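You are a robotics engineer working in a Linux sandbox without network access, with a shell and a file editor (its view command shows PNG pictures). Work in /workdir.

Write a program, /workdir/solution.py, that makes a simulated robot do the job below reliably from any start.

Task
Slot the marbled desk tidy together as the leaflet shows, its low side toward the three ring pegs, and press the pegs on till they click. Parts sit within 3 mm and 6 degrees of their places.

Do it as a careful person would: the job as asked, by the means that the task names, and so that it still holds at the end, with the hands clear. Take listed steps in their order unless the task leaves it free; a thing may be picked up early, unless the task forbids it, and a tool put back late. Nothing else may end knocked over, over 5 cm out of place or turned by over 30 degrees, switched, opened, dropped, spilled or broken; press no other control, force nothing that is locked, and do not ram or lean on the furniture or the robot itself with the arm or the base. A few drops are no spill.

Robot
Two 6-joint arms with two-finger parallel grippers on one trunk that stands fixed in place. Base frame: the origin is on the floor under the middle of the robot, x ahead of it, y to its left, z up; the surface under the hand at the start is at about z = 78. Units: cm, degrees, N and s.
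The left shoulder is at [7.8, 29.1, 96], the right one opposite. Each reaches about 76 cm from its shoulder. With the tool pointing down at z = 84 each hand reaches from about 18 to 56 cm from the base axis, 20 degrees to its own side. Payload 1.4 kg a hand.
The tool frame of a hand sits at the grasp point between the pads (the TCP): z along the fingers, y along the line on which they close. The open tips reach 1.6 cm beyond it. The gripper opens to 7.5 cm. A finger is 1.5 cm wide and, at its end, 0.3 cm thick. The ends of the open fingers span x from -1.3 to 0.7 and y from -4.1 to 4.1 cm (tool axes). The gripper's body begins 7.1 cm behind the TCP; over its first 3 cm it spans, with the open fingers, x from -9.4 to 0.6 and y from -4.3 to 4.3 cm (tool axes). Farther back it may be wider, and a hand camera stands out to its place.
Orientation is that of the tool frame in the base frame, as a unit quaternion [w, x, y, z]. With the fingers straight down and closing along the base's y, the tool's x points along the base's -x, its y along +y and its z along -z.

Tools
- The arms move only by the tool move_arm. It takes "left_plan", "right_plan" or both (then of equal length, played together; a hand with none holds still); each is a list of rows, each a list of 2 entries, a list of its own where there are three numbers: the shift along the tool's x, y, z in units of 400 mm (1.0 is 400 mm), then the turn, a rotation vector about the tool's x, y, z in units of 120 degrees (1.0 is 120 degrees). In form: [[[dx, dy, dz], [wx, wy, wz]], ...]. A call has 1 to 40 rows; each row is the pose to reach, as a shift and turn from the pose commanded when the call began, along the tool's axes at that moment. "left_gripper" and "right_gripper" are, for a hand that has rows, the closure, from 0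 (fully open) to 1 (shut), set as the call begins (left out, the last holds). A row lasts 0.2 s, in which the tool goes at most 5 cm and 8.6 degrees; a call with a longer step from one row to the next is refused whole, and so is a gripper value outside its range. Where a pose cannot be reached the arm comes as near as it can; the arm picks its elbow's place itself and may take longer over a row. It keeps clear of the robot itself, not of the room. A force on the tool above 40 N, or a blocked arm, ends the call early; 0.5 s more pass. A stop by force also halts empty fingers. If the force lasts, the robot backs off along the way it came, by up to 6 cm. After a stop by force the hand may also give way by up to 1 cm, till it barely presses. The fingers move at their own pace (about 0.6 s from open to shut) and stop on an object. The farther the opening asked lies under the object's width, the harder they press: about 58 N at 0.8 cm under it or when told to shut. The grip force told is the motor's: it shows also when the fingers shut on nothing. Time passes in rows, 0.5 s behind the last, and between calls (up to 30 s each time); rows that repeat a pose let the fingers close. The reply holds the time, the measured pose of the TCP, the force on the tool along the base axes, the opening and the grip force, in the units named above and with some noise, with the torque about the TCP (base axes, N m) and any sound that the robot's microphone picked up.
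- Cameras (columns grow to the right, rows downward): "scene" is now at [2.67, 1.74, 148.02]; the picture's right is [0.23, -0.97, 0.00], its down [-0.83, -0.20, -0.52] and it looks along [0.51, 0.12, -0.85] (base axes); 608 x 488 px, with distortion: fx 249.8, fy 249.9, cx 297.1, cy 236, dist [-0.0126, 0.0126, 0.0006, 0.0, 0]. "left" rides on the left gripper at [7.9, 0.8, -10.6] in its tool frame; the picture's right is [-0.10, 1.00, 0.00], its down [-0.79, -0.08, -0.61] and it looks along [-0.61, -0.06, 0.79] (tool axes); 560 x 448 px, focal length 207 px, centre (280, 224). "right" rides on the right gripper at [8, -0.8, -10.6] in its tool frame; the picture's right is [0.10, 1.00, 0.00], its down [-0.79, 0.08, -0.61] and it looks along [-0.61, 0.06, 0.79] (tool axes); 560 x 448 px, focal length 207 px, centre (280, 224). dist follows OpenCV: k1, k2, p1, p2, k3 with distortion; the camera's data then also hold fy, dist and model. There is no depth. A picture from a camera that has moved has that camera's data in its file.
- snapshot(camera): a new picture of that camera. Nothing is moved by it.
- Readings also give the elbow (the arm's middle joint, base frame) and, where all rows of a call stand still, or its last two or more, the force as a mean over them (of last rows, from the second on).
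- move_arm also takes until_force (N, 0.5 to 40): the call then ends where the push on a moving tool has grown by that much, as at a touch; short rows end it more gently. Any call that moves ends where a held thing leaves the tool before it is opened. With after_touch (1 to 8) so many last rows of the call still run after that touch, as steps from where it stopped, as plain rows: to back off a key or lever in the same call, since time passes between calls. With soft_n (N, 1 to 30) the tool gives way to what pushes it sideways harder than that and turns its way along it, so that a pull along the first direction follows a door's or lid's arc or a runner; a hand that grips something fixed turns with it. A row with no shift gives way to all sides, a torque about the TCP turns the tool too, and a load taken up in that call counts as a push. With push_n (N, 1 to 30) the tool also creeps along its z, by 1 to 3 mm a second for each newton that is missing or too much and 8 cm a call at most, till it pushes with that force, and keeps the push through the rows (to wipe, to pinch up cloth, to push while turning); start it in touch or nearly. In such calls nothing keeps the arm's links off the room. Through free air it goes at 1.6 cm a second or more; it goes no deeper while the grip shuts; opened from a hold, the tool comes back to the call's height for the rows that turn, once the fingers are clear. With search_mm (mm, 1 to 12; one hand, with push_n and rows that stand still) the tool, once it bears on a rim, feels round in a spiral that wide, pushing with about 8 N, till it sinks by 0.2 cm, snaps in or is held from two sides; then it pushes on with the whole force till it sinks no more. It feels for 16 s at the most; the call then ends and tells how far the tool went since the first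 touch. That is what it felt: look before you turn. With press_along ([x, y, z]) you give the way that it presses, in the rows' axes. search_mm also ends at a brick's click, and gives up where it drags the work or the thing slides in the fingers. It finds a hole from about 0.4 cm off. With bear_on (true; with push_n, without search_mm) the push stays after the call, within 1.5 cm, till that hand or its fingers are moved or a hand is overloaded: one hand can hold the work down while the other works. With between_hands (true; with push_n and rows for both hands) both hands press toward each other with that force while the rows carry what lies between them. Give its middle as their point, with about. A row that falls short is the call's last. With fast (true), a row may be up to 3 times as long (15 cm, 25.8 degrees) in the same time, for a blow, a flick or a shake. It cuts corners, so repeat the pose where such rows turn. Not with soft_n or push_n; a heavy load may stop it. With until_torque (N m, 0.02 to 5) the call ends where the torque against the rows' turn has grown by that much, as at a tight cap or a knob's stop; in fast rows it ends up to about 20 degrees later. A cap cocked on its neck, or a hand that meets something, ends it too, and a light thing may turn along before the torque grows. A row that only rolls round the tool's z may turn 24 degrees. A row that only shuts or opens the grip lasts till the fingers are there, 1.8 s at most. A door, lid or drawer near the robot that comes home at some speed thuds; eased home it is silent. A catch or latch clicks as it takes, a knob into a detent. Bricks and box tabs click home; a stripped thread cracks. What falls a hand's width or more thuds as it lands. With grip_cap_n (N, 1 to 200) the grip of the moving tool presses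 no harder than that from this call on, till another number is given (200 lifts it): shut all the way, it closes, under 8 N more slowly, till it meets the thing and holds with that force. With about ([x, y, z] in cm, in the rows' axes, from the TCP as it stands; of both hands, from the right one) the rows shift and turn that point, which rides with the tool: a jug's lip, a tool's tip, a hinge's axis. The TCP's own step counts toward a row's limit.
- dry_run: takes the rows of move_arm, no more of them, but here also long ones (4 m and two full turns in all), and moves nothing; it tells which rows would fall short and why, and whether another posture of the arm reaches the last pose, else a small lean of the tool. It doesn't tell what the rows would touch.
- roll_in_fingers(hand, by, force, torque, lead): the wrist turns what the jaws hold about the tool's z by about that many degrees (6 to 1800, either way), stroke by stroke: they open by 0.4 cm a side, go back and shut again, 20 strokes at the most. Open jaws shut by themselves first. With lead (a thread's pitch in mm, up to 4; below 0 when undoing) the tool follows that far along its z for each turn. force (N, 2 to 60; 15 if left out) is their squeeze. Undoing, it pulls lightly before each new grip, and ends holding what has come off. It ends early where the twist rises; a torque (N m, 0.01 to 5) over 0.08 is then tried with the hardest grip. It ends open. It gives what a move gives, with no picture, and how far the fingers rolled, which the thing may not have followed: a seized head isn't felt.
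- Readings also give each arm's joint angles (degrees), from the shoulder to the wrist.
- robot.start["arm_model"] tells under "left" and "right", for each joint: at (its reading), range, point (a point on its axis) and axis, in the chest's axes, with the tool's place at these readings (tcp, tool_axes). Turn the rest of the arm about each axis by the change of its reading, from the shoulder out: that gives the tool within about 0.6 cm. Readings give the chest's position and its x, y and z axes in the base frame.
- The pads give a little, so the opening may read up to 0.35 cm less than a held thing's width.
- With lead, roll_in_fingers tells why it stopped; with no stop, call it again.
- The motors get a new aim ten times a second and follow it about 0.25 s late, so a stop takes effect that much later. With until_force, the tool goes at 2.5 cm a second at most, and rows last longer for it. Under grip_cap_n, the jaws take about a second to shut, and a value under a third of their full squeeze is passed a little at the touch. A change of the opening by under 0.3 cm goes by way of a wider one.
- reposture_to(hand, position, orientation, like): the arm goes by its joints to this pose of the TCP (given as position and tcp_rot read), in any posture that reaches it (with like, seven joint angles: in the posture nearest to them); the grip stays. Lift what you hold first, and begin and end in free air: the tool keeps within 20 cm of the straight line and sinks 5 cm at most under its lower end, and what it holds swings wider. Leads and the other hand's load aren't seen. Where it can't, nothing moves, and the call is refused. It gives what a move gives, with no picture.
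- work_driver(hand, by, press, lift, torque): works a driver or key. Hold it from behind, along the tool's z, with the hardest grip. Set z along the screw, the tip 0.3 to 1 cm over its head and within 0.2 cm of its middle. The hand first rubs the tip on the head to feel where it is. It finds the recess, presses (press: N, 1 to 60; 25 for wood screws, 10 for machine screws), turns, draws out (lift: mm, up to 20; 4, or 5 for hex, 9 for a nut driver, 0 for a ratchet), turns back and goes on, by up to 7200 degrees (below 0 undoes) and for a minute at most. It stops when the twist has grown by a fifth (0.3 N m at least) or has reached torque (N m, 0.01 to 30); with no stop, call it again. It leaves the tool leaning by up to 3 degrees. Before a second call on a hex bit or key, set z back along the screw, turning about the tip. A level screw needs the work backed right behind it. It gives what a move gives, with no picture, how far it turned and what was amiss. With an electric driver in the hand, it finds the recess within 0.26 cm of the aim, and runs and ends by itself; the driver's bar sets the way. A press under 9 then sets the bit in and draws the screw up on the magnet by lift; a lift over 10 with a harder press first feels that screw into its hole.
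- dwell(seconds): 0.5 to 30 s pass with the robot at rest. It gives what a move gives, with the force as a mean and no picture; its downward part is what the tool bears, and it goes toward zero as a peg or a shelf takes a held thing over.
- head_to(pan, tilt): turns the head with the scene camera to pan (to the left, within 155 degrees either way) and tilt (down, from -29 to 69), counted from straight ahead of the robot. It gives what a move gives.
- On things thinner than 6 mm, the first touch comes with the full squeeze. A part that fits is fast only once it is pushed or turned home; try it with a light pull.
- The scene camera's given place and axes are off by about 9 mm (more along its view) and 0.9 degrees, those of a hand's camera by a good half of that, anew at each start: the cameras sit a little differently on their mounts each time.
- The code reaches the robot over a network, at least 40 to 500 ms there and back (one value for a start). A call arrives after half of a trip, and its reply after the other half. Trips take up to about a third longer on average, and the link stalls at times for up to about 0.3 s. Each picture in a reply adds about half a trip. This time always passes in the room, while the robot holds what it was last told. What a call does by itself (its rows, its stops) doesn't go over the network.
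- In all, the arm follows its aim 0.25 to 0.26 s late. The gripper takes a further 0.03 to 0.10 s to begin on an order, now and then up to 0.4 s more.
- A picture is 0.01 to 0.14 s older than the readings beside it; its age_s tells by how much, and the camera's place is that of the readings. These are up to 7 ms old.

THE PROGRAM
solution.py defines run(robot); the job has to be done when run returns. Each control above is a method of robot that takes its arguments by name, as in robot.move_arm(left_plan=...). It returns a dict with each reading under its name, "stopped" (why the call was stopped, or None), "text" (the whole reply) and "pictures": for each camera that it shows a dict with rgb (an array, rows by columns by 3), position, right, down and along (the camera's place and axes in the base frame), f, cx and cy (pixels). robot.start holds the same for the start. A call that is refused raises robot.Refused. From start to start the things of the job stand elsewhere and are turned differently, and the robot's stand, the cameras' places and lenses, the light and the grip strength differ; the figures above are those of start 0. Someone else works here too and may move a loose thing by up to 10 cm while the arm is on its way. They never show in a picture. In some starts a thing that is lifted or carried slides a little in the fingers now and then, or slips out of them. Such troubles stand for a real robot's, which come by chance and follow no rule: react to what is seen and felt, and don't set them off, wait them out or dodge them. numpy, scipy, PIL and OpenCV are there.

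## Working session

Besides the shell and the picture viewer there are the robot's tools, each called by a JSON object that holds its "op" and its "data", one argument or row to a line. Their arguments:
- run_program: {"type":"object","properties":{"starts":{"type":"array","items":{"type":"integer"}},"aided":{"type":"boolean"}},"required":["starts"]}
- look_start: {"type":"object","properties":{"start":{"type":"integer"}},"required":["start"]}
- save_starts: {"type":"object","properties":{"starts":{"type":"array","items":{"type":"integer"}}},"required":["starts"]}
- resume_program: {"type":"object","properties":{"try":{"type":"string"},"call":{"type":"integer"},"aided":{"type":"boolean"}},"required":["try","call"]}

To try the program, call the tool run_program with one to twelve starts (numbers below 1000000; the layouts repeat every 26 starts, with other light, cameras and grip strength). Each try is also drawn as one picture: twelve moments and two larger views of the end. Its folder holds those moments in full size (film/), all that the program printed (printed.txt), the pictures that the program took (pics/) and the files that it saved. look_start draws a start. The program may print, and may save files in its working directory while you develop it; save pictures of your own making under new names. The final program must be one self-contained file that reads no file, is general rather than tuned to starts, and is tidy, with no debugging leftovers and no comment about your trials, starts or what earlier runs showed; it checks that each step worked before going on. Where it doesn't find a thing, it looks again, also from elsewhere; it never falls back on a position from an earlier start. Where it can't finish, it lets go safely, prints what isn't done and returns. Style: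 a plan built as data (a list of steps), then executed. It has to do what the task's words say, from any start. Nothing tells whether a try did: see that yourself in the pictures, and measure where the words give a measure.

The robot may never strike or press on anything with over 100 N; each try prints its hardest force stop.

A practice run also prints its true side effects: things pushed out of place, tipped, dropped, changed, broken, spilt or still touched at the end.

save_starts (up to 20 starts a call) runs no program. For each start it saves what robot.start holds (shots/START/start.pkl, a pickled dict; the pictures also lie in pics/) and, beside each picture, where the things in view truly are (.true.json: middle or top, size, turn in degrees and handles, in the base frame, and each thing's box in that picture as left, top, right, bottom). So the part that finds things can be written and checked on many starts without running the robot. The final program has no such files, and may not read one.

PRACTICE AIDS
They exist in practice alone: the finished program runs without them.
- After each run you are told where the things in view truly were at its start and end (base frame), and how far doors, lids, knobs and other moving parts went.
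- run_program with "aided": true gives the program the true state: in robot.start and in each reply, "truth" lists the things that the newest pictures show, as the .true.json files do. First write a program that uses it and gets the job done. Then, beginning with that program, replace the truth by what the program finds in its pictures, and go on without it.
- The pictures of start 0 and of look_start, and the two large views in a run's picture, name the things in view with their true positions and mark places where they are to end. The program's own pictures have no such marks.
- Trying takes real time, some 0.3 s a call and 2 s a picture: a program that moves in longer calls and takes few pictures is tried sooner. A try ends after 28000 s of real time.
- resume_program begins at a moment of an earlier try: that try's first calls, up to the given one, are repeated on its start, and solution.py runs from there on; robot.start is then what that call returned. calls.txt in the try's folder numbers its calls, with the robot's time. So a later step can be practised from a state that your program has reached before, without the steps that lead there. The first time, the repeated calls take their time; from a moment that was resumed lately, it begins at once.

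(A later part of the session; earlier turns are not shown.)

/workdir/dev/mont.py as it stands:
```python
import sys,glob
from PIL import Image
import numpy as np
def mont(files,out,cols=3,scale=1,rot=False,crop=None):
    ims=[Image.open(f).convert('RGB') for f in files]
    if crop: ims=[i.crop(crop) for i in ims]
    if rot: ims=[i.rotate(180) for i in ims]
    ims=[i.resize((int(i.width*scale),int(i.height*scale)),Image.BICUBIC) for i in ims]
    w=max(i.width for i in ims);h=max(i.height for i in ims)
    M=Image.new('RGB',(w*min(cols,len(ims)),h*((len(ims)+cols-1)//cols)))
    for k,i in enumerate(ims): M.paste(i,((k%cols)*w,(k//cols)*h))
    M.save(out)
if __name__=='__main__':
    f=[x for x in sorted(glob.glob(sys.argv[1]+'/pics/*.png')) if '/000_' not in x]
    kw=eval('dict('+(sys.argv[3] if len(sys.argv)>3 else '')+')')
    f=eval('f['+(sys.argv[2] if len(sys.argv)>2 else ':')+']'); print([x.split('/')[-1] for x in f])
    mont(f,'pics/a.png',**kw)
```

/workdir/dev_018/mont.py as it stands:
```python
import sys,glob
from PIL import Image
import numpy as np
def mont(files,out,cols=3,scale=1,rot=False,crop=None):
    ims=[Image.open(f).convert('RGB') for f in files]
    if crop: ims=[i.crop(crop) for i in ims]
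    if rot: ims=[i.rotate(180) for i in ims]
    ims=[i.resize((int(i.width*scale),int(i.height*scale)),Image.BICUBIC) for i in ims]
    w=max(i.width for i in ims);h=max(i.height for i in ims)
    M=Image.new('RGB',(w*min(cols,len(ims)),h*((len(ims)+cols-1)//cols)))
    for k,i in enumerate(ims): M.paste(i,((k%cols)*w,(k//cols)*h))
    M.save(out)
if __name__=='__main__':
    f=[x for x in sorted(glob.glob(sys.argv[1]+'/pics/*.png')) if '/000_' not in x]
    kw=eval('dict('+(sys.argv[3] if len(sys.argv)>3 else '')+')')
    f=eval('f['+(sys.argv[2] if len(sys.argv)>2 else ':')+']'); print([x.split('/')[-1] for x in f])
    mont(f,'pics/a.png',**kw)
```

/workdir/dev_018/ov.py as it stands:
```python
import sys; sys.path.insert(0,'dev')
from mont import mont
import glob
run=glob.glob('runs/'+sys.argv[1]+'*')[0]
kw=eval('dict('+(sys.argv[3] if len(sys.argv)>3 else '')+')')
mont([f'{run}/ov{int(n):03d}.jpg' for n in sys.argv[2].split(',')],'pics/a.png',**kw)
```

```bash
cd /workdir && cat dev/p7_panels.py
```

```text
# ---------------------------------------------------------------- the base and the panels

CLEAR = 89.3                                  # a carried panel's lower edge passes over all panels at this height
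PANEL_OPENING, LEAN_OPENING = 2.2, 3.6
LAND = 4.2 - SLOT                             # between two grooves
TILTS = (25, 30, 35, 40, 45)
GRASPED = spread(0.15, 0.05, 0.1, 0.4, 0.5, 0.4)
SLID = spread(0.7, 0.01, 0.7, 0.05, 6, 0.05)  # how far a panel may have moved between the pads
SET_DOWN = spread(0.15, 0.03, 0.2, 4, 1.5, 0.2)


def holds_of(panel, flipped):
    """Ways to hold a panel by its upper edge, the handiest first; flipped, the fingers point to its -x."""
    way, heading = (-1, 180) if flipped else (1, 0)
    if panel.colour == "teal":
        x, depth = (-2.15, 0.2) if flipped else (-2.45, 0.4)
        return [hand((x, 0, HEIGHT["teal"] + x * CROSS_SLOPE - depth), heading, tilt) for tilt in TILTS]
    return [hand((way * x, 0, HEIGHT[panel.colour] - 0.9), heading, tilt) for x in (0.2, -2.0) for tilt in TILTS]


def leans(panel):
    return panel.place[2, 2] < np.cos(LEAN / 2 * RAD)


class Panels(Bench):
    def long_panel(self, colour):
        return next(panel for panel in self.world.panels if panel.colour == colour)

    def flipped(self, panel):
        """Whether a panel's +x points toward the robot."""
        return panel.frame[:2, 0] @ (panel.frame[:2, 3] - self.left.points[0, :2]) < 0

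    def mark_base(self):
        """Leaves those grooves and studs out of the base's shape that parts cover."""
        taken = [peg.place[0, 3] for peg in self.world.pegs if peg.on is self.base]
        self.base.shape = base_shape([colour for colour in GROOVE_Y if self.long_panel(colour).on is not self.base],
                                     [x for x in STUD_X if all(abs(x - other) > 1 for other in taken)])

    def sits(self, panel, seat):
        """Whether a panel stands all the way down in that seat; if so, the seat tells its pose best."""
        if panel.on is not self.base:
            return False
        x, y, z, lean, pitch, yaw = six_of(inv(seat) @ panel.place)
        highest_end = z + abs(pitch) * RAD * (CROSS_HALF if panel.colour == "teal" else LONG_HALF)
        if max(abs(x), abs(y), abs(yaw) / 4) > 0.35 or not -0.6 < highest_end < 0.38:
            return False
        self.world.put(panel, self.base, seat @ spin(x=LEAN * np.clip(np.rint(lean / LEAN), -1, 1)), SEATED)
        return True

    def done(self, panel, seat):
        """Whether an earlier attempt has left a panel in its seat; one that leans there is set upright."""
        self.survey()
        if panel.on is self.base:
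            if self.watcher is not self.right:
                self.travel(self.left, hand((*panel.frame[:2, 3], 98), self.left.bearing(self.home()), 25))
                self.watch(self.right, panel.frame)
            self.inspect(panel)
            for _ in range(3):
                if self.sits(panel, seat) and leans(panel):
                    self.straighten(panel, seat)
        return self.sits(panel, seat) and not leans(panel)

    def straighten(self, panel, seat):
        """Brings a leaning panel upright between fingers that do not quite close."""
        arm = self.left
        self.put_away(arm)
        hold = self.hold_for(arm, panel, [self.base.frame @ seat])
        if hold is None:
            raise Trouble(f"the {panel.name} is out of reach")
        self.reach_round(arm, self.base, seat @ hold, LEAN_OPENING)
        self.watch(self.right, panel.frame)
        self.let_go(arm, panel, self.base, seat)

    def base_way(self, turned):
        """The base's poses as it is slid to its working place and turned there by so many degrees."""
        start = self.base.frame
        there = pose((*self.home(), start[2, 3]), start[:3, :3])
        return [start] + [there @ spin(z=part * turned) for part in (0, 0.25, 0.5, 0.75, 1)]

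    def turn_base(self, facing):
        """Turns the base till its high side points that many degrees left of the arm's own direction."""
        arm, world, yellow = self.left, self.world, self.long_panel("yellow")
        if yellow.on is self.base:
            holds = [yellow.place @ hand((0, 0, HEIGHT["yellow"] - depth), heading, tilt) @ shift(x=0.2)
                     for depth, tilt, heading in grid([0.6, 0.1], [10, 20, 30], [0, 180])]
            holds = [hold for hold in holds if world.clearance(self.base.frame @ hold, PANEL_OPENING, yellow) > 0.2]
        else:
            lands = [-0.9] if world.parts_on(self.base) else [-0.9, 3.3]
            holds = [hand((0, y, -0.5), heading, tilt) @ shift(z=-TIP) for tilt, y, heading in grid([0, 15, 30], lands, [0, 180])]
        for _ in range(5):
            due = wrap(arm.bearing(self.home()) + facing - 90 - yaw_of(self.base.frame))
            if abs(due) < 8 and np.linalg.norm(self.base.frame[:2, 3] - self.home()) < 3:
                return
            turned, hold = first(((turned, hold) for turned in (due, due - 360 * np.sign(due), due / 2, 0) for hold in holds
                                  if abs(turned) < 200 and arm.room(lifted(self.base.frame @ hold, 3), *straight(
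                                      [frame @ hold for frame in self.base_way(turned)], 8)) > ROOM), "the base is out of reach")
            note("turn", due, turned)
            self.park(self.right)
            if yellow.on is self.base:
                self.close_on(arm, yellow, inv(yellow.place) @ hold)
            else:
                self.grip_base(hold)
            world.loosen(self.base)
            self.look(arm, self.base)
            held = inv(self.base.frame) @ arm.tool
            try:
                arm.trace([frame @ held for frame in straight(self.base_way(turned), 1.2)])
            finally:
                now = arm.tool @ inv(held)
                world.put(self.base, None, flat(*now[:2, 3], TABLE + BASE_HEIGHT, yaw_of(now)), GUESSED)
            note("turned", arm.opening, arm.squeeze, arm.force)
            arm.grip(PANEL_OPENING if yellow.on is self.base else LAND + 0.3)
            arm.line(lifted(arm.tool, 3))
            self.look(arm, self.base)
        raise Trouble("the base does not follow the hand")

    def grip_base(self, hold):
        """Sets the fingertips into two grooves and closes them on the land between."""
        arm, aim = self.left, 0.0
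        over = lambda height: lifted(self.base.frame @ hold @ shift(y=aim), height)
        self.travel(arm, over(3), opening=LAND + 0.3)
        for height in (3, 1.2):
            self.look(arm, self.base)
            arm.line(over(height))
        self.look(arm, self.base)
        for _ in range(6):
            arm.settle(over(0.75), (0.3, 0.08, 0.2), 2)
            arm.line(over(0), pace=0.2)
            self.touched(arm, self.base)
            self.look(arm, self.base)
            miss = six_of(inv(self.base.frame @ hold) @ arm.tool)
            note("GROOVES", aim, miss, arm.force, arm.opening)
            if miss[2] > -0.25:
                return self.close(arm, LAND, LAND - 0.6)
            aim = np.clip(aim - 0.6 * miss[1], -0.2, 0.2)
            arm.line(over(1.2), pace=0.5)
            self.touched(arm, self.base)
            self.look(arm, self.base)
        raise Trouble("the fingertips do not go into the grooves")

    def reach_round(self, arm, stand, place, opening):
        """Brings the open fingers down on both sides of a panel, to that place on the rack or the base."""
        self.travel(arm, stand.frame @ place, opening=opening)
        for back, pace in ((3.5, 2.0), (0, 1.0)):
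            self.look(arm, stand)
            arm.line(stand.frame @ place @ shift(z=-back), pace=pace)
        self.look(arm, stand)
        arm.settle(stand.frame @ place, (0.15, 0.06, 0.15))

    def close_on(self, arm, panel, hold):
        self.reach_round(arm, panel.on, panel.place @ hold, PANEL_OPENING)
        self.close(arm, THICK)

    def way_out(self, arm, frame, hold, room=1.0):
        """The tool's poses from a panel's place to above all panels, or None."""
        tool, rise = frame @ hold, max(CLEAR - frame[2, 3], 0)
        back = -unit(tool[:3, 2] * (1, 1, 0))
        ways = ([tool, lifted(tool, min(rise, 2.8)), pose(back * by + (0, 0, rise)) @ tool] for by in (0, 3, 6, 9, 12))
        ways = [(min(arm.room(*way), ROOM + 1), way) for way in ways]
        most, way = max(ways, key=lambda way: way[0])
        return way if most > room else None

    def withdraw(self, arm):
        panel = self.held(arm)
        way = panel in self.world.panels and self.way_out(arm, panel.frame, inv(panel.place))
        if way:
            arm.line(*way[1:], pace=0.7)
        else:
            super().withdraw(arm)

    def hold_for(self, arm, panel, frames):
        """A hold with which the arm reaches a panel at all of these poses and above them, or None."""
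        return next((hold for hold in holds_of(panel, self.flipped(panel))
                     if all(self.way_out(arm, frame, hold, ROOM) for frame in frames)), None)

    def pick(self, arm, panel, hold):
        self.park(self.other(arm))
        self.close_on(arm, panel, hold)
        self.world.loosen(panel.on)
        self.look(arm, panel.on)
        frame = panel.frame
        held = inv(frame) @ arm.tool
        hold = hand(held[:3, 3] * (1, 0, 1), 180 * self.flipped(panel), np.arcsin(-held[2, 0]) / RAD)
        self.world.put(panel, arm, inv(hold), GRASPED)
        self.mark_base()
        way = self.way_out(arm, frame, hold)
        if not way:
            raise Trouble(f"the {panel.name} cannot be lifted clear")
        arm.line(way[1], pace=1.0)
        arm.line(way[2])

    def gauge(self, arm, panel, stand):
        """Measures a held panel against the rack or the base: face on from the other hand, edge on from its own.

        Tells whether its face was seen.
        """
        world = self.world
        near, side = self.look(arm, stand), self.look(self.other(arm), stand)
        if arm.opening < 0.2:
            raise Trouble(f"the {panel.name} has slipped out")
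        about = adjoint(shift(*inv(panel.place)[:3, 3]))
        seen = world.see(side, panel, 0.55, 30, about @ SLID @ about.T)
        world.see(near, panel, 0.3, 20)
        return seen

    def touched(self, arm, stand):
        """Allows for what a touch may have done."""
        self.world.loosen(stand)
        self.world.bend(arm)

    def let_go(self, arm, panel, stand, place):
        """Opens the hand on a panel that has been put in its place, and looks how it stands there."""
        self.world.put(panel, stand, place, SLOTTED)
        self.mark_base()
        self.touched(arm, stand)
        for opening in (THICK + 0.35, PANEL_OPENING):
            arm.grip(opening)
        arm.line(lifted(arm.tool, 2.5), pace=1.0)
        self.rise(arm)
        self.inspect(panel)
        note("INSPECT", panel.name, six_of(inv(place) @ panel.place))

    def inspect(self, panel):
        """Measures how a panel stands, from both hands."""
        pictures = [self.look(arm, panel.on) for arm in (self.left, self.right)]
        self.world.loosen(panel, SET_DOWN)
        if not any([self.world.see(picture, panel, 0.55, 20) for picture in pictures]):
            panel.on = panel.place = None
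            self.mark_base()
            raise Trouble(f"the {panel.name} does not stand where it was put")

    def free_slots(self, panel):
        taken = [part.place[1, 3] for part in self.world.parts_on(self.rack)]
        return [flat(0, y, 0, 180 * self.flipped(panel)) for y in RACK_Y if all(abs(y - other) > 2 for other in taken)]

    def put_away(self, arm):
        if self.held(arm):
            self.shelve(arm, self.held(arm))

    def fetch(self, panel, seat, facing):
        """Gets a panel into the left hand and above its seat, with the right hand's camera watching."""
        arm = self.left
        self.put_away(self.right)
        if panel.on is not arm or not self.way_out(arm, self.base.frame @ seat, inv(panel.place)):
            self.put_away(arm)
        if not panel.known:
            raise Trouble(f"the {panel.name} is lost")
        if panel.on is self.rack:
            self.turn_base(facing)
            if self.hold_for(arm, panel, [panel.frame, self.base.frame @ seat]) is None:
                self.ferry(panel)
        if panel.on is not arm:
            hold = self.hold_for(arm, panel, [panel.frame, self.base.frame @ seat])
            if hold is None:
                raise Trouble(f"the {panel.name} is out of reach")
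            self.pick(arm, panel, hold)
        self.carry(arm, panel, self.base, seat)

    def carry(self, arm, panel, stand, place):
        way = self.way_out(arm, stand.frame @ place, inv(panel.place))
        if not way:
            raise Trouble(f"the {panel.name} cannot be brought to its place")
        arm.line(way[2])
        self.watch(self.other(arm), stand.frame @ place)
        if not self.gauge(arm, panel, stand):
            raise Trouble(f"the {panel.name} is not seen between the fingers")

    def ferry(self, panel):
        """The right hand moves a panel to a slot of the rack that is nearer to the left one."""
        holds = (self.hold_for(self.right, panel, [panel.frame, self.rack.frame @ place]) for place in self.free_slots(panel)
                 if self.hold_for(self.left, panel, [self.rack.frame @ place]) is not None)
        hold = first((hold for hold in holds if hold is not None), f"the {panel.name} is out of reach")
        self.pick(self.right, panel, hold)
        self.shelve(self.right, panel)

    def shelve(self, arm, panel):
        """Stands the panel that a hand holds in the leftmost free slot of the rack that it reaches."""
        pitch = -4 if self.flipped(panel) else 4
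        place = first((place for room in (ROOM, 1) for place in self.free_slots(panel) if all(
            self.way_out(arm, self.rack.frame @ place @ spin(y=by), inv(panel.place), room) for by in (0, pitch))),
                      "no slot is within reach")
        tool = lambda z, pitch=0: self.rack.frame @ place @ shift(z=z) @ spin(y=pitch) @ inv(panel.place)
        miss = lambda: six_of(inv(self.rack.frame @ place) @ panel.frame)
        self.park(self.other(arm))
        self.carry(arm, panel, self.rack, place)
        for _ in range(4):
            arm.line(tool(2.9, pitch))
            self.look(arm, self.rack)
            arm.settle(tool(2.55, pitch), (0.3, 0.04, 0.2))
            note("HOVER", miss())
            arm.line(tool(1.8, pitch), tool(1.3), pace=0.2)
            self.touched(arm, self.rack)
            self.look(arm, self.rack)
            note("RAILS", miss(), arm.force)
            if miss()[2] < 1.6:
                arm.line(tool(-0.1), pace=0.4)
                note("down", miss(), arm.force)
                return self.let_go(arm, panel, self.rack, place)
        raise Trouble(f"the {panel.name} does not go between the rails")

    def fit_long(self, colour, facing):
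        """Sets a long panel's far corner into its groove, slides it to the groove's end and lowers the rest."""
        arm, panel, seat = self.left, self.long_panel(colour), groove_seat(colour)
        miss = lambda: six_of(shift(-LONG_HALF) @ inv(self.base.frame @ seat) @ panel.frame @ shift(LONG_HALF))
        corner = lambda x, z, pitch: (self.base.frame @ seat @ shift(LONG_HALF + x, 0, z) @ spin(y=pitch)
                                      @ shift(-LONG_HALF) @ inv(panel.place))
        if self.done(panel, seat):
            return
        self.fetch(panel, seat, facing)
        for _ in range(5):
            arm.line(corner(-0.5, 1.3, 4))
            self.gauge(arm, panel, self.base)
            for _ in range(4):
                arm.line(corner(-0.5, 0.8, 4))
                if abs(miss()[1]) < 0.04 or arm.force[2] > 12:
                    break
            note("HOVER", miss())
            arm.line(corner(-0.5, 0, 4), pace=0.2)
            self.touched(arm, self.base)
            self.look(arm, self.base)
            note("CORNER", miss(), arm.force)
            if miss()[2] < 0.3:
                arm.line(corner(0.2, 0, 4), corner(0.3, -0.05, 2), corner(0.35, -0.2, 0), pace=0.15)
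                self.touched(arm, self.base)
                self.look(arm, self.base)
                note("DOWN", miss(), arm.force)
                if (np.abs(miss()) < (0.5, 0.2, 0.4, 2, 2, 0.8)).all():
                    self.let_go(arm, panel, self.base, seat)
                    break
            arm.line(lifted(arm.tool, 1.5), pace=0.5)
            self.touched(arm, self.base)
        if not self.sits(panel, seat):
            raise Trouble(f"the {panel.name} does not sit in its groove")

    def fit_cross(self, slot, x, facing):
        """Slides the cross panel from that slot of the rack down the three long ones."""
        arm, panel = self.left, self.world.panels[slot]
        seat = flat(x, GROOVE_Y["yellow"], LONG_SLOT_FLOOR - CROSS_SLOT_DEPTH - GROOVE_DEPTH, 90)
        tool = lambda z: self.base.frame @ seat @ shift(z=z) @ inv(panel.place)
        miss = lambda: six_of(inv(self.base.frame @ seat) @ panel.frame)
        if self.done(panel, seat):
            return
        loose = list(GROOVE_Y) if all(part.colour in GROOVE_Y for part in self.world.parts_on(self.base)) else []
        for colour in loose:
            self.fit_long(colour, facing)
        self.fetch(panel, seat, facing)
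        arm.settle(tool(8.7), tries=2)
        self.gauge(arm, panel, self.base)
        if any(leans(self.long_panel(colour)) for colour in loose):
            raise Trouble("a long panel has tipped over")
        arm.settle(tool(8.4), (0.15, 0.06, 0.15))
        for height in (7.2, 5.7, 4.2, 2.8, 1.6, -0.15):
            arm.line(tool(height), pace=0.4)
            self.touched(arm, self.base)
            self.look(arm, self.base)
            note("down", height, miss(), arm.force)
            if miss()[2] > max(height, 0) + 0.35 or abs(miss()[4]) > 3:
                raise Trouble(f"the {panel.name} sticks on its way down")
        self.let_go(arm, panel, self.base, seat)
        if not self.sits(panel, seat):
            raise Trouble(f"the {panel.name} does not sit in its slots")
```

```bash
cd /workdir && cat dev/p8_pegs.py dev/p9_plan.py dev/hooks.py
```

```text
# ---------------------------------------------------------------- the pegs

PEG_OPENING = 3.0
LYING = shift(-PEG_HEIGHT / 2, 0, PEG_RADIUS) @ spin(y=90)
PEG_POSES = [np.eye(4)] + [spin(z=yaw) @ LYING for yaw in range(0, 360, 30)]
PATCH = spread(0.3, 0.3, 0.05, 0.3, 0.3, 10)
HEADINGS = (0, -25, 25, -50, 50, -75, 75, -100, 100)      # from the arm's own direction
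STUD_TILTS = (30, 25, 35, 20, 40)
LOW_TILTS = (-33, 43)                         # beyond these, the gripper or its camera meets the table


def peg_hold(tilt):
    """The tool in a peg's frame, with the middle of the fingertips on the peg."""
    return hand((0, 0, 1.2), 0, tilt) @ shift(z=-0.95)


def tilt_on(peg):
    """The tilt of the hold on a held peg."""
    return np.arctan2(peg.place[2, 0], -peg.place[2, 2]) / RAD


def standing(frame):
    return frame[2, 2] > 0.7


def axis_of(frame):
    return np.arctan2(frame[1, 2], frame[0, 2]) / RAD


def foot_fits(picture, frame):
    """Whether a lying peg is that way round: the end that faces the camera has a dark hole only if it is the foot."""
    seen = inv(picture.camera) @ frame
    foot_near = inv(seen)[2, 3] < PEG_HEIGHT / 2
    disc = grid(span(0.6, 0.1), span(0.6, 0.1), [0 if foot_near else PEG_HEIGHT])
    light = read_at(picture.rgb.max(2), picture.project(apply(seen, disc))[None])[0]
    radius = np.linalg.norm(disc[:, :2], axis=1)
    ratio = np.percentile(light[radius < 0.35], 15) / np.percentile(light[(radius > 0.4) & (radius < 0.65)], 70)
    note("hole", foot_near, ratio)
    return (ratio < 0.7) == foot_near


class Job(Panels):
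    def __init__(self, robot):
        super().__init__(robot)
        self.failed_grasps = []

    def level_at(self, point):
        on_board = (np.abs(apply(inv(self.rack.frame), (*point[:2], TABLE))[:2]) < BOARD_HALF).all()
        return TABLE + BOARD_HEIGHT * on_board

    def patches(self, picture, colour):
        """Places where the picture shows a patch of that colour and of a peg's size, the likeliest first."""
        like = picture.likeness(colour) * picture.free
        _, labels, stats, pixels = cv2.connectedComponentsWithStats((like > 0.5).astype(np.uint8))
        found = []
        for label in np.flatnonzero(stats[:, cv2.CC_STAT_AREA] > 3)[1:]:
            point = picture.on_level(pixels[label], TABLE + 1.5)[0]
            point = picture.on_level(pixels[label], self.level_at(point) + PEG_HEIGHT / 2)[0]
            area = stats[label, cv2.CC_STAT_AREA] * (apply(inv(picture.camera), point)[2] / picture.f[0]) ** 2
            x, y, _ = apply(inv(self.rack.frame), point)
            fitted = any(np.linalg.norm(apply(inv(peg.frame), point)[:2]) < 2 for peg in self.world.parts_on(self.base)
                         if peg in self.world.pegs)
            if 0.4 < area < 9 and -25 < x < 18.5 and -35 < y < 48 and not fitted:
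                strange = abs(np.log(area / 3.5)) + max(0, abs(x) - 15.5) / 2 + max(0, abs(y) - 21) / 10
                found.append((strange - like[labels == label].mean(), point))
        note("patches", colour, [(round(s, 2), p[:2]) for s, p in sorted(found, key=lambda f: f[0])])
        return [point for _, point in sorted(found, key=lambda f: f[0])]

    def view_of(self, arm, point, heading):
        """A pose from which a hand's camera sees that point from close by, looking along the heading, or None."""
        views = (hand(point, heading, tilt) @ shift(z=-8) for tilt in (15, 25, 35, 45))
        return next((view for view in views if arm.room(view) > ROOM and self.above(arm, view) is not None), None)

    def view(self, arm, point, headings):
        """A picture of that point from the first of the headings that the arm can take."""
        view = next((view for heading in headings if (view := self.view_of(arm, point, heading)) is not None), None)
        if view is not None:
            self.travel(self.use(arm), view, opening=PEG_OPENING + 1)
            if self.world.clearance(view, PEG_OPENING + 1) > 1.5:
                arm.line(view)
        picture = self.world.picture(arm.side)
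        self.world.see(picture, self.rack)
        return picture

    def examine(self, arm, peg, point):
        """Tells whether the patch near that point is the peg. It takes two views to tell how a peg rests."""
        world, shares, bearing = self.world, np.zeros(len(PEG_POSES)), arm.bearing(point)
        for aside in (-30, 30):
            picture = self.view(arm, point, (bearing + aside, bearing))
            near = [other for other in self.patches(picture, peg.colour) if np.linalg.norm(other - point) < 12]
            if not near:
                return False
            point = min(near, key=lambda other: np.linalg.norm(other - point))
            places = [flat(*point[:2], self.level_at(point), 0) @ way for way in PEG_POSES]
            shares += [found.share / 2 for found in world.trials(picture, peg, places, PATCH)]
            note("examine", shares)
        shares[0] += 0.03
        if shares.max() < 0.6 or not world.choose(picture, peg, [places[shares.argmax()]], PATCH, 0.45, 8):
            return False
        if not standing(peg.frame):
            axis = wrap(2 * (axis_of(peg.frame) - bearing)) / 2
            picture = self.view(arm, point, bearing + axis * np.array([1, 0.7, 0.4]))
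            world.see(picture, peg, 0.5, 8, own_axes(peg.frame, PATCH))
            if not foot_fits(picture, peg.frame):
                world.put(peg, None, peg.frame @ shift(z=PEG_HEIGHT) @ spin(x=180), own_axes(peg.frame, PATCH))
        return True

    def use(self, arm):
        self.park(self.other(arm))
        return arm

    def gauge_peg(self, arm, peg, stand):
        """Measures the rack or the base, and how the peg sits in the fingers."""
        picture = self.look(arm, stand)
        if arm.opening < 1.3:
            raise Trouble(f"the {peg.name} has slipped out")
        if not self.world.see(picture, peg, 0.45, 6, spread(0.03, 0.01, 0.03, 0.1, 0.5, 0)):
            self.world.see(picture, peg, 0.4, 6, spread(0.3, 0.01, 0.3, 0.1, 6, 0))

    def find_peg(self, peg):
        """Looks for patches of its colour from above, and then at each of them from close by."""
        for camera, aside in (("scene", (0, 0)), ("right", (0, 18)), ("left", (0, -18)), ("left", (0, 0)), ("scene", (-7, 0))):
            for arm in (self.left, self.right):
                self.park(arm, aside if camera in ("scene", arm.side) else (0, 0))
            picture = self.world.picture(camera)
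            if not self.world.see(picture, self.rack) and camera == "scene":
                self.find_rack()
            for point in self.patches(picture, peg.colour)[:4]:
                arms = [arm for arm in (self.left, self.right) if self.view_of(arm, point, arm.bearing(point)) is not None]
                if arms and self.examine(min(arms, key=lambda arm: np.linalg.norm(point - arm.points[0]) - 8 * (arm is self.left)), peg, point):
                    return
        raise Trouble(f"the {peg.name} is not to be seen")

    def free(self, arm, tool, peg):
        """Whether the open hand can come down to that pose and go up again."""
        return (all(self.world.clearance(lifted(tool, by), PEG_OPENING, peg) > 0.2 for by in (0, 1, 2.5))
                and arm.room(tool, lifted(tool, 4)) > ROOM and self.above(arm, tool) is not None
                and not any(np.abs(six_of(inv(failed) @ tool)).max() < 12 for failed in self.failed_grasps)
                and not arm.meets_body(shift(-1.5, 0, -0.7) @ tool))

    def grasps(self, arm, peg, frame, tilts):
        """Ways to take a peg that has this pose: its frame turned about its axis, the tilt of the hold, and the tool."""
        if standing(frame):
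            bearing = arm.bearing(frame[:3, 3])
            ways = [(flat(*frame[:3, 3], bearing + heading), tilt, 0) for heading in HEADINGS for tilt in tilts]
        else:
            level = flat(*frame[:3, 3], axis_of(frame)) @ spin(y=90)
            ways = [(level @ spin(z=180 * (tilt < 0)), tilt, 0.15) for tilt in tilts]
        for turned, tilt, higher in ways:
            tool = lifted(turned @ peg_hold(tilt), higher)
            if self.free(arm, tool, peg):
                yield turned, tilt, tool

    def spots(self, peg):
        """Free places on the near side of the rack's board."""
        others = [other.frame[:3, 3] for other in self.world.pegs if other.known and other is not peg]
        points = [apply(self.rack.frame, (-7.2, y, 0)) for y in (12, 6, 0, -6)]
        return [point for point in points if all(np.linalg.norm(point - other) > 5 for other in others)]

    def stands(self, arm, peg, tilt):
        """Poses, upright or leaning a little, in which that hold can set a peg down for the left hand."""
        lean = tilt - np.clip(tilt, *LOW_TILTS)
        for point in self.spots(peg):
            if abs(lean) < 22 and any(self.grasps(self.left, peg, pose(point), STUD_TILTS[:1])):
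                for heading in HEADINGS:
                    frame = lifted(flat(*point, arm.bearing(point) + heading), abs(lean) * RAD * PEG_RADIUS) @ spin(y=lean)
                    if self.free(arm, frame @ peg_hold(tilt), peg):
                        yield frame

    def lays(self, arm, peg, tilt):
        """Poses in which that hold can lay a peg down, so that a hand can then stand it up."""
        for point in self.spots(peg):
            for yaw in range(0, 360, 30):
                frame = flat(*point, yaw) @ LYING @ spin(z=180 * (tilt < 0))
                if self.free(arm, lifted(frame @ peg_hold(tilt), 0.15), peg) and any(self.ways_to_stand(peg, frame)):
                    yield frame

    def ways_to_stand(self, peg, frame):
        for arm in (self.left, self.right):
            for turned, tilt, tool in self.grasps(arm, peg, frame, (20, 35, 5) if standing(frame) else (-47, 57, -54, 63)):
                for target in self.stands(arm, peg, tilt):
                    yield arm, turned, tool, target

    def ways_to_lay(self, peg, frame):
        for arm in (self.right, self.left):
            for turned, tilt, tool in self.grasps(arm, peg, frame, (90, -90, -70, 110, -55, 125)):
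                for target in self.lays(arm, peg, tilt):
                    yield arm, turned, tool, target

    def take_peg(self, arm, peg, turned, tool):
        world = self.world
        origin = peg.frame[:3, 3]
        follow = lambda frame: pose(peg.frame[:3, 3] - origin) @ frame
        self.failed_grasps.append(tool)
        self.travel(self.use(arm), tool, opening=PEG_OPENING)
        for height in (4, 2.2, 0, None):
            picture = world.picture(arm.side)
            world.see(picture, self.rack)
            if not world.see(picture, peg, 0.4, 7) and height is not None:
                peg.place = None
                raise Trouble(f"the {peg.name} is not where it was")
            if height is not None:
                arm.line(lifted(follow(tool), height), pace=1.0 + height / 4)
        arm.settle(follow(tool), tries=3)
        self.close(arm, 2 * PEG_RADIUS)
        self.failed_grasps = []
        held = inv(arm.tool) @ follow(turned)
        held[1, 3] = 0
        world.put(peg, arm, held, spread(0.05, 0.03, 0.05, 0.3, 0.5, 0.01))
        arm.line(lifted(arm.tool, 3), pace=1.0)

    def set_peg(self, arm, peg, target):
        """Sets the held peg down on the rack's board."""
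        world = self.world
        place = inv(self.rack.frame) @ target
        tool = lambda height: lifted(self.rack.frame @ place, height) @ inv(peg.place)
        self.travel(arm, tool(0))
        for height in (2.5, 0):
            self.gauge_peg(arm, peg, self.rack)
            arm.line(tool(height), pace=0.3 + height / 2)
        arm.grip(PEG_OPENING)
        near, peg.on, peg.place = peg.frame[:3, 3], None, None
        arm.line(lifted(arm.tool, 3), pace=1.0)
        self.examine(arm, peg, near)

    def put_away(self, arm):
        peg = self.held(arm)
        if peg in self.world.pegs:
            tilt = tilt_on(peg)
            self.set_peg(arm, peg, first(chain(self.stands(arm, peg, tilt), self.lays(arm, peg, tilt)), "there is no room for a peg"))
        else:
            super().put_away(arm)

    def fetch_peg(self, peg, seat):
        """Gets a peg upright into the left hand, by way of the rack's board if it lies or is too far off."""
        for _ in range(5):
            if peg.on is self.left and 15 < tilt_on(peg) < 45 and self.left.room(self.base.frame @ seat @ inv(peg.place)) > 1:
                return
            for arm in (self.left, self.right):
                self.put_away(arm)
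            if not peg.known:
                self.find_peg(peg)
            self.park(self.right)
            tilts = [tilt for tilt in STUD_TILTS if self.left.room(self.base.frame @ seat @ peg_hold(tilt)) > ROOM]
            for turned, _, tool in self.grasps(self.left, peg, peg.frame, tilts if standing(peg.frame) else ()):
                return self.take_peg(self.left, peg, turned, tool)
            self.park(self.left)
            ways = chain(self.ways_to_stand(peg, peg.frame), () if standing(peg.frame) else self.ways_to_lay(peg, peg.frame))
            way = next(ways, None)
            if way is None:
                self.failed_grasps = []
                raise Trouble(f"the {peg.name} is out of reach")
            arm, turned, tool, target = way
            note("relay", arm.side, standing(peg.frame), six_of(tool), six_of(target))
            self.take_peg(arm, peg, turned, tool)
            self.set_peg(arm, peg, target)
        raise Trouble(f"the {peg.name} does not stay standing")

    def fit_peg(self, number, facing):
        """Sets a peg on its stud and presses it till it clicks."""
        arm, world, peg = self.left, self.world, self.world.pegs[number]
        if peg.on is self.base:
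            return
        seat = flat(STUD_X[number], STUD_Y, 0.1, 90)
        self.survey()
        if not self.held(arm):
            self.turn_base(facing)
        self.fetch_peg(peg, seat)
        tool = lambda x, z: self.base.frame @ seat @ shift(x, 0, z) @ inv(peg.place)
        miss = lambda: six_of(inv(self.base.frame @ seat) @ peg.frame)
        self.rise(arm)
        arm.swing(tool(-3, 10))
        for x, z in ((-1.5, 4), (0, 1.2)):
            self.gauge_peg(arm, peg, self.base)
            arm.line(tool(x, z))
        self.gauge_peg(arm, peg, self.base)
        arm.heard = ""
        for x in (0.1, -0.05, 0.25, 0.1):
            arm.settle(tool(x, 0.9), (0.06, 0.05, 0.06), 4)
            note("hover", miss())
            arm.line(tool(x, -0.15), pace=0.15)
            world.loosen(self.base)
            self.gauge_peg(arm, peg, self.base)
            note("touch", miss(), arm.force)
            if miss()[2] < 0.42:
                for push in (10, 18, 26):
                    if not arm.heard:
                        arm.send([arm.joints] * 8, push_n=push, press_along=(-arm.tool[2, :3]).tolist())
                        note("pressed", push, miss(), arm.force)
            if arm.heard:
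                world.put(peg, self.base, seat, SLOTTED)
                self.mark_base()
                world.loosen(self.base)
                arm.grip(PEG_OPENING)
                arm.line(arm.tool @ shift(z=-4), pace=1.0)
                picture = self.look(arm, self.base)
                world.see(picture, peg, 0.6, 8)
                return
            arm.line(tool(x, 1.2), pace=0.5)
            world.loosen(self.base)
            self.gauge_peg(arm, peg, self.base)
        raise Trouble(f"the {peg.name} does not click")

    def finish(self):
        for arm in (self.left, self.right):
            self.put_away(arm)
        for arm in (self.left, self.right):
            self.park(arm)

    def give_up(self):
        """Lowers whatever a hand still holds till it touches, and lets go of it there."""
        for arm in (self.left, self.right):
            part = self.held(arm)
            if part:
                part.on = None
                with suppress(Trouble):
                    arm.line(lifted(arm.tool, TABLE - (arm.tool @ part.place)[2, 3]), pace=0.5, until_force=6)
                part.place = None
                arm.grip(PEG_OPENING)
                self.withdraw(arm)


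# ---------------------------------------------------------------- the plan

# Which way the base's high side points, from the left arm's own direction: at first so that the hand
# holds the long panels and the reversed cross panel comfortably, then with the studs toward the robot.
SIDEWAYS, STUDS_NEAR = -135, -25

PLAN = [
    ("find the rack and the base", Job.survey),
    ("stand the blue panel in the back groove", Job.fit_long, "blue", SIDEWAYS),
    ("stand the yellow panel in the middle groove", Job.fit_long, "yellow", SIDEWAYS),
    ("stand the pink panel in the front groove", Job.fit_long, "pink", SIDEWAYS),
    ("slot in the first inner cross panel", Job.fit_cross, 4, 2.2, SIDEWAYS),
    ("slot in the second inner cross panel", Job.fit_cross, 0, -2.2, STUDS_NEAR),
    ("slot in the first outer cross panel", Job.fit_cross, 2, 6.6, STUDS_NEAR),
    ("slot in the second outer cross panel", Job.fit_cross, 6, -6.6, STUDS_NEAR),
    ("press on the first orange peg", Job.fit_peg, 0, STUDS_NEAR),
    ("press on the purple peg", Job.fit_peg, 1, STUDS_NEAR),
    ("press on the second orange peg", Job.fit_peg, 2, STUDS_NEAR),
    ("take the hands away", Job.finish),
]
TRIES = 6


def attempt(job, action, *details):
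    """Tells whether the action went through."""
    try:
        action(job, *details)
        return True
    except (Trouble, job.robot.Refused) as trouble:
        print(f"  {trouble}")
        note("TROUBLE", trouble)
        return False


def carry_out(job, action, *details):
    for _ in range(TRIES):
        if attempt(job, action, *details):
            return True
        attempt(job, Job.recover) or attempt(job, Job.recover)
    return False


def run(robot):
    job = Job(robot)
    for number, (name, action, *details) in enumerate(PLAN):
        if not carry_out(job, action, *details):
            if not carry_out(job, Job.finish):
                carry_out(job, Job.give_up)
            print("Not done: " + "; ".join(step[0] for step in PLAN[number:-1]))
            return
    print("The desk tidy is built.")


# ---- development hooks
import pickle, time, os
np.set_printoptions(precision=2, suppress=True, linewidth=200)
DBG = {"n": 0, "calls": 0, "t0": time.time(), "log": open("log.txt", "w"), "clock": 0}
def note(*a):
    print("%3d %4.0f" % (DBG["calls"], DBG["clock"]), *a, file=DBG["log"], flush=True)
def overlay(picture, found, tag):
    if not hasattr(picture, "im"):
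        picture.im = cv2.resize(np.clip(picture.rgb, 0, 255).astype(np.uint8), None, fx=2, fy=2, interpolation=cv2.INTER_CUBIC)
        picture.n = DBG["calls"]
    px = picture.project(apply(found.frame, found.outline.points))
    for p, h in zip(px, found.hits):
        cv2.circle(picture.im, tuple(np.rint(((p + .5) * 2 - .5) * 16).astype(int)), 14, (0, 255, 0) if h else (255, 0, 0), -1, cv2.LINE_AA, 4)
    cv2.imwrite("ov%03d.jpg" % picture.n, picture.im[:, :, ::-1], [1, 88])
class Counted:
    def __init__(s, robot): s.r = robot; s.start = robot.start; s.Refused = robot.Refused
    def __getattr__(s, name):
        def call(**k):
            reply = getattr(s.r, name)(**k); DBG["calls"] += 1; DBG["clock"] = reply.get("clock", DBG["clock"]); DBG["last"] = reply
            if name == "dry_run": note("dry", reply["text"][:90])
            elif name != "snapshot":
                known = ("clock", "stops so far", "left_", "right_", "left joints", "right joints", "chest", "head pan")
                extra = [l[:300] for l in reply["text"].split("\n") if not l.startswith(known)]
                if extra or reply["stopped"]: note("   REPLY", reply["stopped"], extra)
            elif DBG.get("job"):
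                b = io.BytesIO(); _P(b).dump((DBG["job"], k["camera"], reply["pictures"][k["camera"]]))
                open("snap%03d.pkz" % DBG["calls"], "wb").write(zlib.compress(b.getvalue(), 1))
            return reply
        return call
import base64, io, traceback, zlib
class _P(pickle.Pickler):
    def persistent_id(s, o):
        if isinstance(o, Counted): return "robot"
        if isinstance(o, type) and o.__name__ in globals() and globals()[o.__name__] is o and o.__name__ in ("Job", "World", "Arm", "Thing", "Shape"): return o.__name__
class _U(pickle.Unpickler):
    def persistent_load(s, n): return DBG["robot"] if n == "robot" else globals()[n]
RESUME, UPTO = None, 99
def run(robot):
    DBG["robot"] = robot = Counted(robot)
    try:
        first = 0
        if RESUME:
            first, DBG["calls"], job = _U(io.BytesIO(base64.b64decode(RESUME))).load()
            n = len(ERROR_SIZES); job.left.errors, job.right.errors = job.world.errors[:n], job.world.errors[n:2 * n]
        else:
            job = Job(robot)
        DBG["job"] = job
        for i, (name, action, *details) in list(enumerate(PLAN))[first:UPTO]:
            with open("state%02d_%d.pkl" % (i, DBG["calls"]), "wb") as f: _P(f).dump((i, DBG["calls"], job))
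            note("=====", i, action.__name__, details)
            if not carry_out(job, action, *details):
                print("NOT DONE", name); note("NOT DONE")
                DBG["robot"].snapshot(camera="scene")
                if not carry_out(job, Job.finish): carry_out(job, Job.give_up)
                return
        print("done", DBG["calls"])
        with open("state%02d_%d.pkl" % (i + 1, DBG["calls"]), "wb") as f: _P(f).dump((i + 1, DBG["calls"], job))
    except Exception:
        note(traceback.format_exc()); print(traceback.format_exc()[-600:])
    finally:
        note("real time", time.time() - DBG["t0"], "cpu", time.process_time())
```

```bash
cd /workdir && cat dev/lg.sh dev/ov.py dev/load.py dev/ed.py && cat dev/t14.py dev/t24.py dev/t25.py && ls runs | tail -30
```

```text
#!/bin/bash
# lg.sh RUN_START from to  -> events only
awk -v a=${2:-0} -v b=${3:-9999} '$1>=a && $1<=b' runs/$1/log.txt | grep -v " see \| dry \| examine\| patches" | cut -c1-${4:-170}
import sys,os; sys.path.insert(0,'dev')
from mont import mont
import glob
run=glob.glob('runs/'+sys.argv[1]+'*')[0]
kw=eval('dict('+(sys.argv[3] if len(sys.argv)>3 else '')+')')
fs=[]
for n in sys.argv[2].split(','):
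    n=int(n)
    while not os.path.exists(f'{run}/ov{n:03d}.jpg') and n>0: n-=1
    fs.append(f'{run}/ov{n:03d}.jpg'); print(n,end=' ')
mont(fs,'pics/a.png',**kw)
import glob, json, pickle, zlib, io, time, sys
for f in sorted(glob.glob('dev/p[1-9]_*.py'))+['dev/dbg.py']: exec(compile(open(f).read(),f,'exec'))
np.set_printoptions(precision=2, suppress=True, linewidth=200)
def note(*a): print('   ',*a)
class Fake:
    class Refused(Exception): pass
    def __init__(s,st): s.start=st
    def dry_run(s,**k): return {'text':''}
def truth(s):
    th={}
    for c in ['scene','left','right']:
        for t in json.load(open(f'shots/{s}/pics/000_{c}.true.json'))['things']: th[(t['name'],tuple(t['centre']))]=t
    return list(th.values())
OV=[]
def overlay(picture, found, tag=''):
    if not hasattr(picture, "im"):
        picture.im = cv2.resize(np.clip(picture.rgb, 0, 255).astype(np.uint8), None, fx=2, fy=2, interpolation=cv2.INTER_CUBIC)
    px = picture.project(apply(found.frame, found.outline.points))
    for p, h in zip(px, found.hits):
        cv2.circle(picture.im, tuple(np.rint(((p + .5) * 2 - .5) * 16).astype(int)), 14, (0, 255, 0) if h else (255, 0, 0), -1, cv2.LINE_AA, 4)
class _U(pickle.Unpickler):
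    def persistent_load(s, n): return Fake(None) if n == "robot" else globals()[n]
def fix(job):
    n = len(ERROR_SIZES); job.left.errors, job.right.errors = job.world.errors[:n], job.world.errors[n:2 * n]
    return job
def snap(run, n):
    job,cam,data=_U(io.BytesIO(zlib.decompress(open(glob.glob(f'runs/{run}*/snap{n:03d}.pkz')[0],'rb').read()))).load()
    fix(job); return job, job.world.picture(cam,data)
def save(pics,crop=None,cols=2,scale=1):
    from PIL import Image
    ims=[Image.fromarray(getattr(p,'im',None) if hasattr(p,'im') else cv2.resize(np.clip(p.rgb,0,255).astype(np.uint8),None,fx=2,fy=2)) for p in pics]
    if crop: ims=[i.crop(crop) for i in ims]
    ims=[i.resize((int(i.width*scale),int(i.height*scale))) for i in ims]
    w=max(i.width for i in ims);h=max(i.height for i in ims)
    M=Image.new('RGB',(w*min(cols,len(ims)),h*((len(ims)+cols-1)//cols)))
    for k,i in enumerate(ims): M.paste(i,((k%cols)*w,(k//cols)*h))
    M.save('pics/a.png')
def sub(f, a, b, n=1):
    import glob; f=glob.glob(f'/workdir/dev/{f}_*.py')[0]
    s=open(f).read(); assert s.count(a)>=1, (f,a); s=s.replace(a,b) if n==0 else s.replace(a,b,n); open(f,'w').write(s)
def cut(f, start, end, new=''):
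    import glob; f=glob.glob(f'/workdir/dev/{f}_*.py')[0]
    s=open(f).read(); i=s.index(start); j=s.index(end,i) if end else len(s); open(f,'w').write(s[:i]+new+s[j:])
exec(open('dev/load.py').read())
def note(*a): pass
def setup(s):
    job=Job(Fake(pickle.load(open(f'shots/{s}/start.pkl','rb')))); w=job.world; T=truth(s)
    r=[t for t in T if t['name']=='panel board'][0]
    w.put(w.rack,None,flat(*r['centre'][:2],78.9,r['yaw']+90),GUESSED)
    w.put(w.base,None,flat(*job.home(),79.5,job.left.bearing(job.home())+STUDS_NEAR-90),GUESSED)
    for c in GROOVE_Y: w.put(job.long_panel(c),w.base,flat(0,GROOVE_Y[c],-.6,180),SLOTTED)
    for k,x in zip((0,2,4,6),LONG_SLOTS): w.put(w.panels[k],w.base,flat(x,1.2,0.05,90),SLOTTED)
    return job,T
if __name__=='__main__' and sys.argv[0].endswith('t14.py'):
  for s in map(int,sys.argv[1:]) if len(sys.argv)>1 else range(26):
    job,T=setup(s); w=job.world
    seat=flat(0,STUD_Y,.1,90); peg=w.pegs[0]; out=[]; t0=time.time()
    tilts=[tilt for tilt in STUD_TILTS if all(job.left.room(w.base.frame@flat(x,STUD_Y,.1,90)@peg_hold(tilt))>ROOM for x in STUD_X)]
    for t in [t for t in T if t['name']=='ring peg']:
        c=t['centre']; fr=flat(*c[:2],job.level_at(c),0)
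        g=next(job.grasps(job.left,peg,fr,tilts),None)
        if g: out.append('L%d/%d'%(g[1],wrap(yaw_of(g[0])-job.left.bearing(c))))
        else:
            g=next(job.ways_to_stand(peg,fr),None); out.append(g[0].side if g else 'NONE')
    print(s,tilts,out,'%.0fs'%(time.time()-t0),flush=True)
exec(open('dev/load.py').read())
def note(*a): pass
def watchdog(job):
    w=job.world
    def send(arm,path,opening=None,**k):
        print('--',arm.side,len(path),'rows')
        for j in path:
            arm.joints=j; arm.reading=arm.as_read(j)[0]
            tool=arm.tool; part=job.held(arm)
            spare=[t for t in w.things if t.on is not job.base and t is not job.base]
            c=w.clearance(tool,opening or arm.opening,*spare)
            s=''
            if part:
                pts=apply(part.frame,[(-5.4,0,0),(5.4,0,0)]); s=f'panel {pts[0]} {pts[1]}'
            print('   ',tool[:3,3],'clear %.1f'%c,s)
    Arm.send=send
if __name__=='__main__':
    job,p=snap('027_start77',214); watchdog(job)
    print(job.base.frame[:3,3])
    panel=job.world.panels[0]; seat=flat(-2.2, GROOVE_Y["yellow"], 0.05, 90)
    hold=job.hold_for(job.left,panel,[panel.frame,job.base.frame@seat])
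    job.travel(job.left,panel.frame@hold)
    job,p=snap('027_start77',223)
    job.look=lambda *a:None; job.close_on=lambda *a:None; job.gauge=lambda *a:True
    panel=job.world.panels[0]
    job.pick(job.left,panel,hold); job.carry(job.left,panel,job.base,seat)
exec(open('dev/load.py').read())
def note(*a): pass
import os
for n in (276,278,279,286,288):
    job,cam,data=_U(io.BytesIO(zlib.decompress(open(f'runs/027_start73/snap{n:03d}.pkz','rb').read()))).load(); fix(job)
    a=job.left; j0=a.joints.copy(); r0=a.reading.copy(); p=job.world.picture(cam,data); print(n,j0,a.joints,six_of(inv(r0)@a.reading),data.get('age_s'),a.limits[:,0] if n==276 else '',a.limits[:,1] if n==276 else '')
def scores(run,n):
    if not os.path.exists(f'runs/{run}/snap{n:03d}.pkz'): return
    job,p=snap(run,n); w=job.world
    if not job.base.known: return
    parts=w.parts_on(job.base); out=[]
    if any(x.colour=='teal' for x in parts): return
    w.loosen(job.base); t=time.time()
    for panel in parts:
        old=panel.place; seat=groove_seat(panel.colour); r=[]
        for lean in (-LEAN,0,LEAN):
            panel.place=seat@spin(x=lean); f=w.measure(p,job.base); r.append(f.count)
        panel.place=old; out.append((panel.colour[0],round(turn_of(inv(seat)@old)[0]),r))
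    print(run,n,p.name[0],out,len(f.hits),'%.1fs'%(time.time()-t))
for n in list(range(150,163))+list(range(178,190))+[215,217]: scores('027_start65',n)
for n in (285,286,292,294,296,298): scores('026_start33',n)
024_start33
024_start34
024_start36
024_start37
024_start40
024_start45
024_start50
025_start45
026_start28
026_start29
026_start32
026_start33
026_start34
026_start40
026_start41
026_start43
026_start45
026_start50
027_start56
027_start61
027_start64
027_start65
027_start68
027_start69
027_start70
027_start72
027_start73
027_start74
027_start75
027_start77
```

```bash
cd /workdir && dev/lg.sh 027_start65 120 215 170 | head -120
```

```text
128  232 gripped 0.42 56.2 [ 0.4 -0.3 -0.1]
137  251 SURPRISE [-0.01 -0.05 -0.08  1.09 -0.08 -0.32]
139  255 HOVER [-0.34 -0.01  0.76  0.13  3.92  0.15]
141  257 CORNER [-0.33 -0.11  0.46 -0.75  3.13  0.35] [-4.   0.9  7. ]
146  266 HOVER [-0.44  0.01  0.89  0.05  3.74 -0.24]
148  268 CORNER [-0.51 -0.08  0.12 -1.15  3.95 -0.38] [-7.1  0.6  6.7]
150  274 DOWN [-0.11 -0.11  0.19 -0.64  1.27  0.06] [-0.9  2.2 15.2]
156  281 INSPECT pink panel [ 0.1  -0.    0.28 -0.54  0.02  0.2 ]
156  281 ===== 4 fit_cross [4, 2.2, -135]
172  313 gripped 0.39 56.3 [-3.   4.2 -0.5]
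185  337 SURPRISE [ 0.03 -0.08 -0.04 -3.   -0.34  0.14]
185  337 down 7.2 [-0.24 -0.07  7.33  0.39 -3.06 -0.18] [0.3 0.  1.6]
185  337 TROUBLE the teal panel sticks on its way down
188  343 RECONSIDER left yellow panel [92.3  93.52  0.06] [ 0.   0.   0.  -8.3 -0.  -0. ]
189  343 SURPRISE [ 0.32 -0.77 -0.53 -0.69  0.02  0.3 ]
203  371 HOVER [ 0.13 -0.16  2.44 -0.27 -3.95  0.16]
205  374 RAILS [-0.05 -0.02  1.16  0.36 -0.17 -0.06] [ 6.2 -5.2 -0.6]
206  377 down [-0.1   0.01  0.2  -0.05  0.18  0.04] [-0.2  0.7  0.4]
212  383 INSPECT teal panel [-0.04 -0.02  0.05 -0.03 -0.04  0.06]
215  393 RECONSIDER left yellow panel [44.58 62.65  0.  ] [0.  0.  0.  8.3 0.  0. ]
215  393 SURPRISE [ 0.03 -0.72 -0.47  0.68 -0.05 -0.11]
```

```bash
cd /workdir && awk '$1>=148 && $1<=190' runs/027_start65/log.txt | cut -c1-150; python3 dev/ov.py 027_start65 155,156,178,179,183,185 'cols=3,scale=0.55'
```

```text
148  268 see left base 0.41 191 [-0.06  0.11  0.14 -0.47  0.34  0.78]
148  268 CORNER [-0.51 -0.08  0.12 -1.15  3.95 -0.38] [-7.1  0.6  6.7]
150  274 see left base 0.47 231 [-0.   -0.02 -0.32 -0.61 -0.02 -0.1 ]
150  274 DOWN [-0.11 -0.11  0.19 -0.64  1.27  0.06] [-0.9  2.2 15.2]
155  281 see left base 0.54 215 [ 0.17 -0.11  0.1   0.59  0.17  0.17]
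156  281 see right base 0.77 246 [-0.19  0.13  0.03  0.05 -0.02 -0.58]
156  281 see left pink panel 0.88 87 [ 0.15 -0.    0.18 -0.49  0.05  0.22]
156  281 see right pink panel 0.65 28 [-0.22  0.36 -0.16 -0.03 -0.04  0.02]
156  281 INSPECT pink panel [ 0.1  -0.    0.28 -0.54  0.02  0.2 ]
156  281 ===== 4 fit_cross [4, 2.2, -135]
157  281 see left base 0.54 216 [ 0.02  0.   -0.    0.09  0.04  0.01]
158  281 see right base 0.74 238 [-0.05  0.1   0.06  0.07 -0.03 -0.04]
158  281 see left blue panel 0.67 88 [ 0.03 -0.02 -0.11  0.53  0.12 -0.1 ]
158  281 see right blue panel 0.93 149 [ 0.01 -0.02  0.15 -0.39 -0.15  0.  ]
159  281 see left base 0.55 221 [0.01 0.   0.01 0.06 0.03 0.01]
160  281 see right base 0.77 247 [-0.04  0.1   0.05  0.07 -0.01 -0.01]
160  281 see left yellow panel 0.45 40 [-0.04 -0.02  0.01 -2.27  0.65 -0.13]
160  281 see right yellow panel 0.90 55 [-0.07  0.01  0.2  -3.64 -0.22 -0.03]
161  281 see left base 0.55 220 [ 0.01 -0.01 -0.    0.05  0.03  0.04]
162  281 see right base 0.76 242 [-0.04  0.08  0.04  0.07 -0.   -0.02]
162  281 see left pink panel 0.87 89 [ 0.13 -0.01  0.19 -0.56  0.45  0.24]
162  281 see right pink panel 0.65 28 [-0.17  0.28 -0.08 -0.02 -0.3   0.02]
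165  304 see left rack 0.81 352 [-0.07 -0.04  0.01  0.03  0.15  0.03]
167  306 see left rack 0.74 335 [ 0.14  0.13 -0.03  0.01  0.12  0.26]
169  308 see left rack 0.60 267 [-0.    0.02 -0.01 -0.13  0.05  0.14]
172  313 gripped 0.39 56.3 [-3.   4.2 -0.5]
173  313 see left rack 0.64 272 [-0.09 -0.06  0.01 -0.14  0.04 -0.15]
178  328 see left base 0.52 186 [ 0.13 -0.07  0.24  0.18 -0.27  0.08]
179  328 see right base 0.48 139 [-0.33  0.64  0.66 -0.06 -0.01  0.3 ]
179  328 see right teal panel 0.89 66 [-0.32 -0.05  0.1   0.02 -0.25 -0.09]
179  328 see left teal panel 0.65 76 [ 0.02 -0.01  0.   -0.52  0.23 -0.1 ]
181  332 see left base 0.50 198 [ 0.   -0.    0.01 -0.04 -0.12  0.  ]
182  332 see right base 0.47 133 [-0.5   0.41  0.5  -0.03  0.06  0.08]
182  332 see right teal panel 0.93 69 [-0.05 -0.06 -0.02  0.01 -0.03 -0.03]
182  332 see left teal panel 0.61 71 [ 0.   -0.   -0.   -0.03  0.05  0.  ]
185  337 SURPRISE [ 0.03 -0.08 -0.04 -3.   -0.34  0.14]
185  337 see left base 0.54 225 [ 0.03 -0.09 -0.03 -3.08 -0.33  0.14]
185  337 down 7.2 [-0.24 -0.07  7.33  0.39 -3.06 -0.18] [0.3 0.  1.6]
185  337 TROUBLE the teal panel sticks on its way down
188  343 RECONSIDER left yellow panel [92.3  93.52  0.06] [ 0.   0.   0.  -8.3 -0.  -0. ]
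188  343 see left base 0.41 159 [ 0.02  0.37 -0.06  0.14 -0.01 -0.02]
189  343 SURPRISE [ 0.32 -0.77 -0.53 -0.69  0.02  0.3 ]
189  343 see right base 0.55 161 [ 0.31 -0.78 -0.51 -0.86 -0.03  0.32]
189  343 see left blue panel 0.86 81 [-0.2  -0.02  0.02  1.28  0.07 -0.28]
189  343 see right blue panel 0.58 54 [-0.    0.15 -0.11 -0.35 -0.23 -0.15]
190  343 see left base 0.39 151 [-0.01  0.11  0.06  0.15 -0.04 -0.13]
155 156 178 179 182 185 
```

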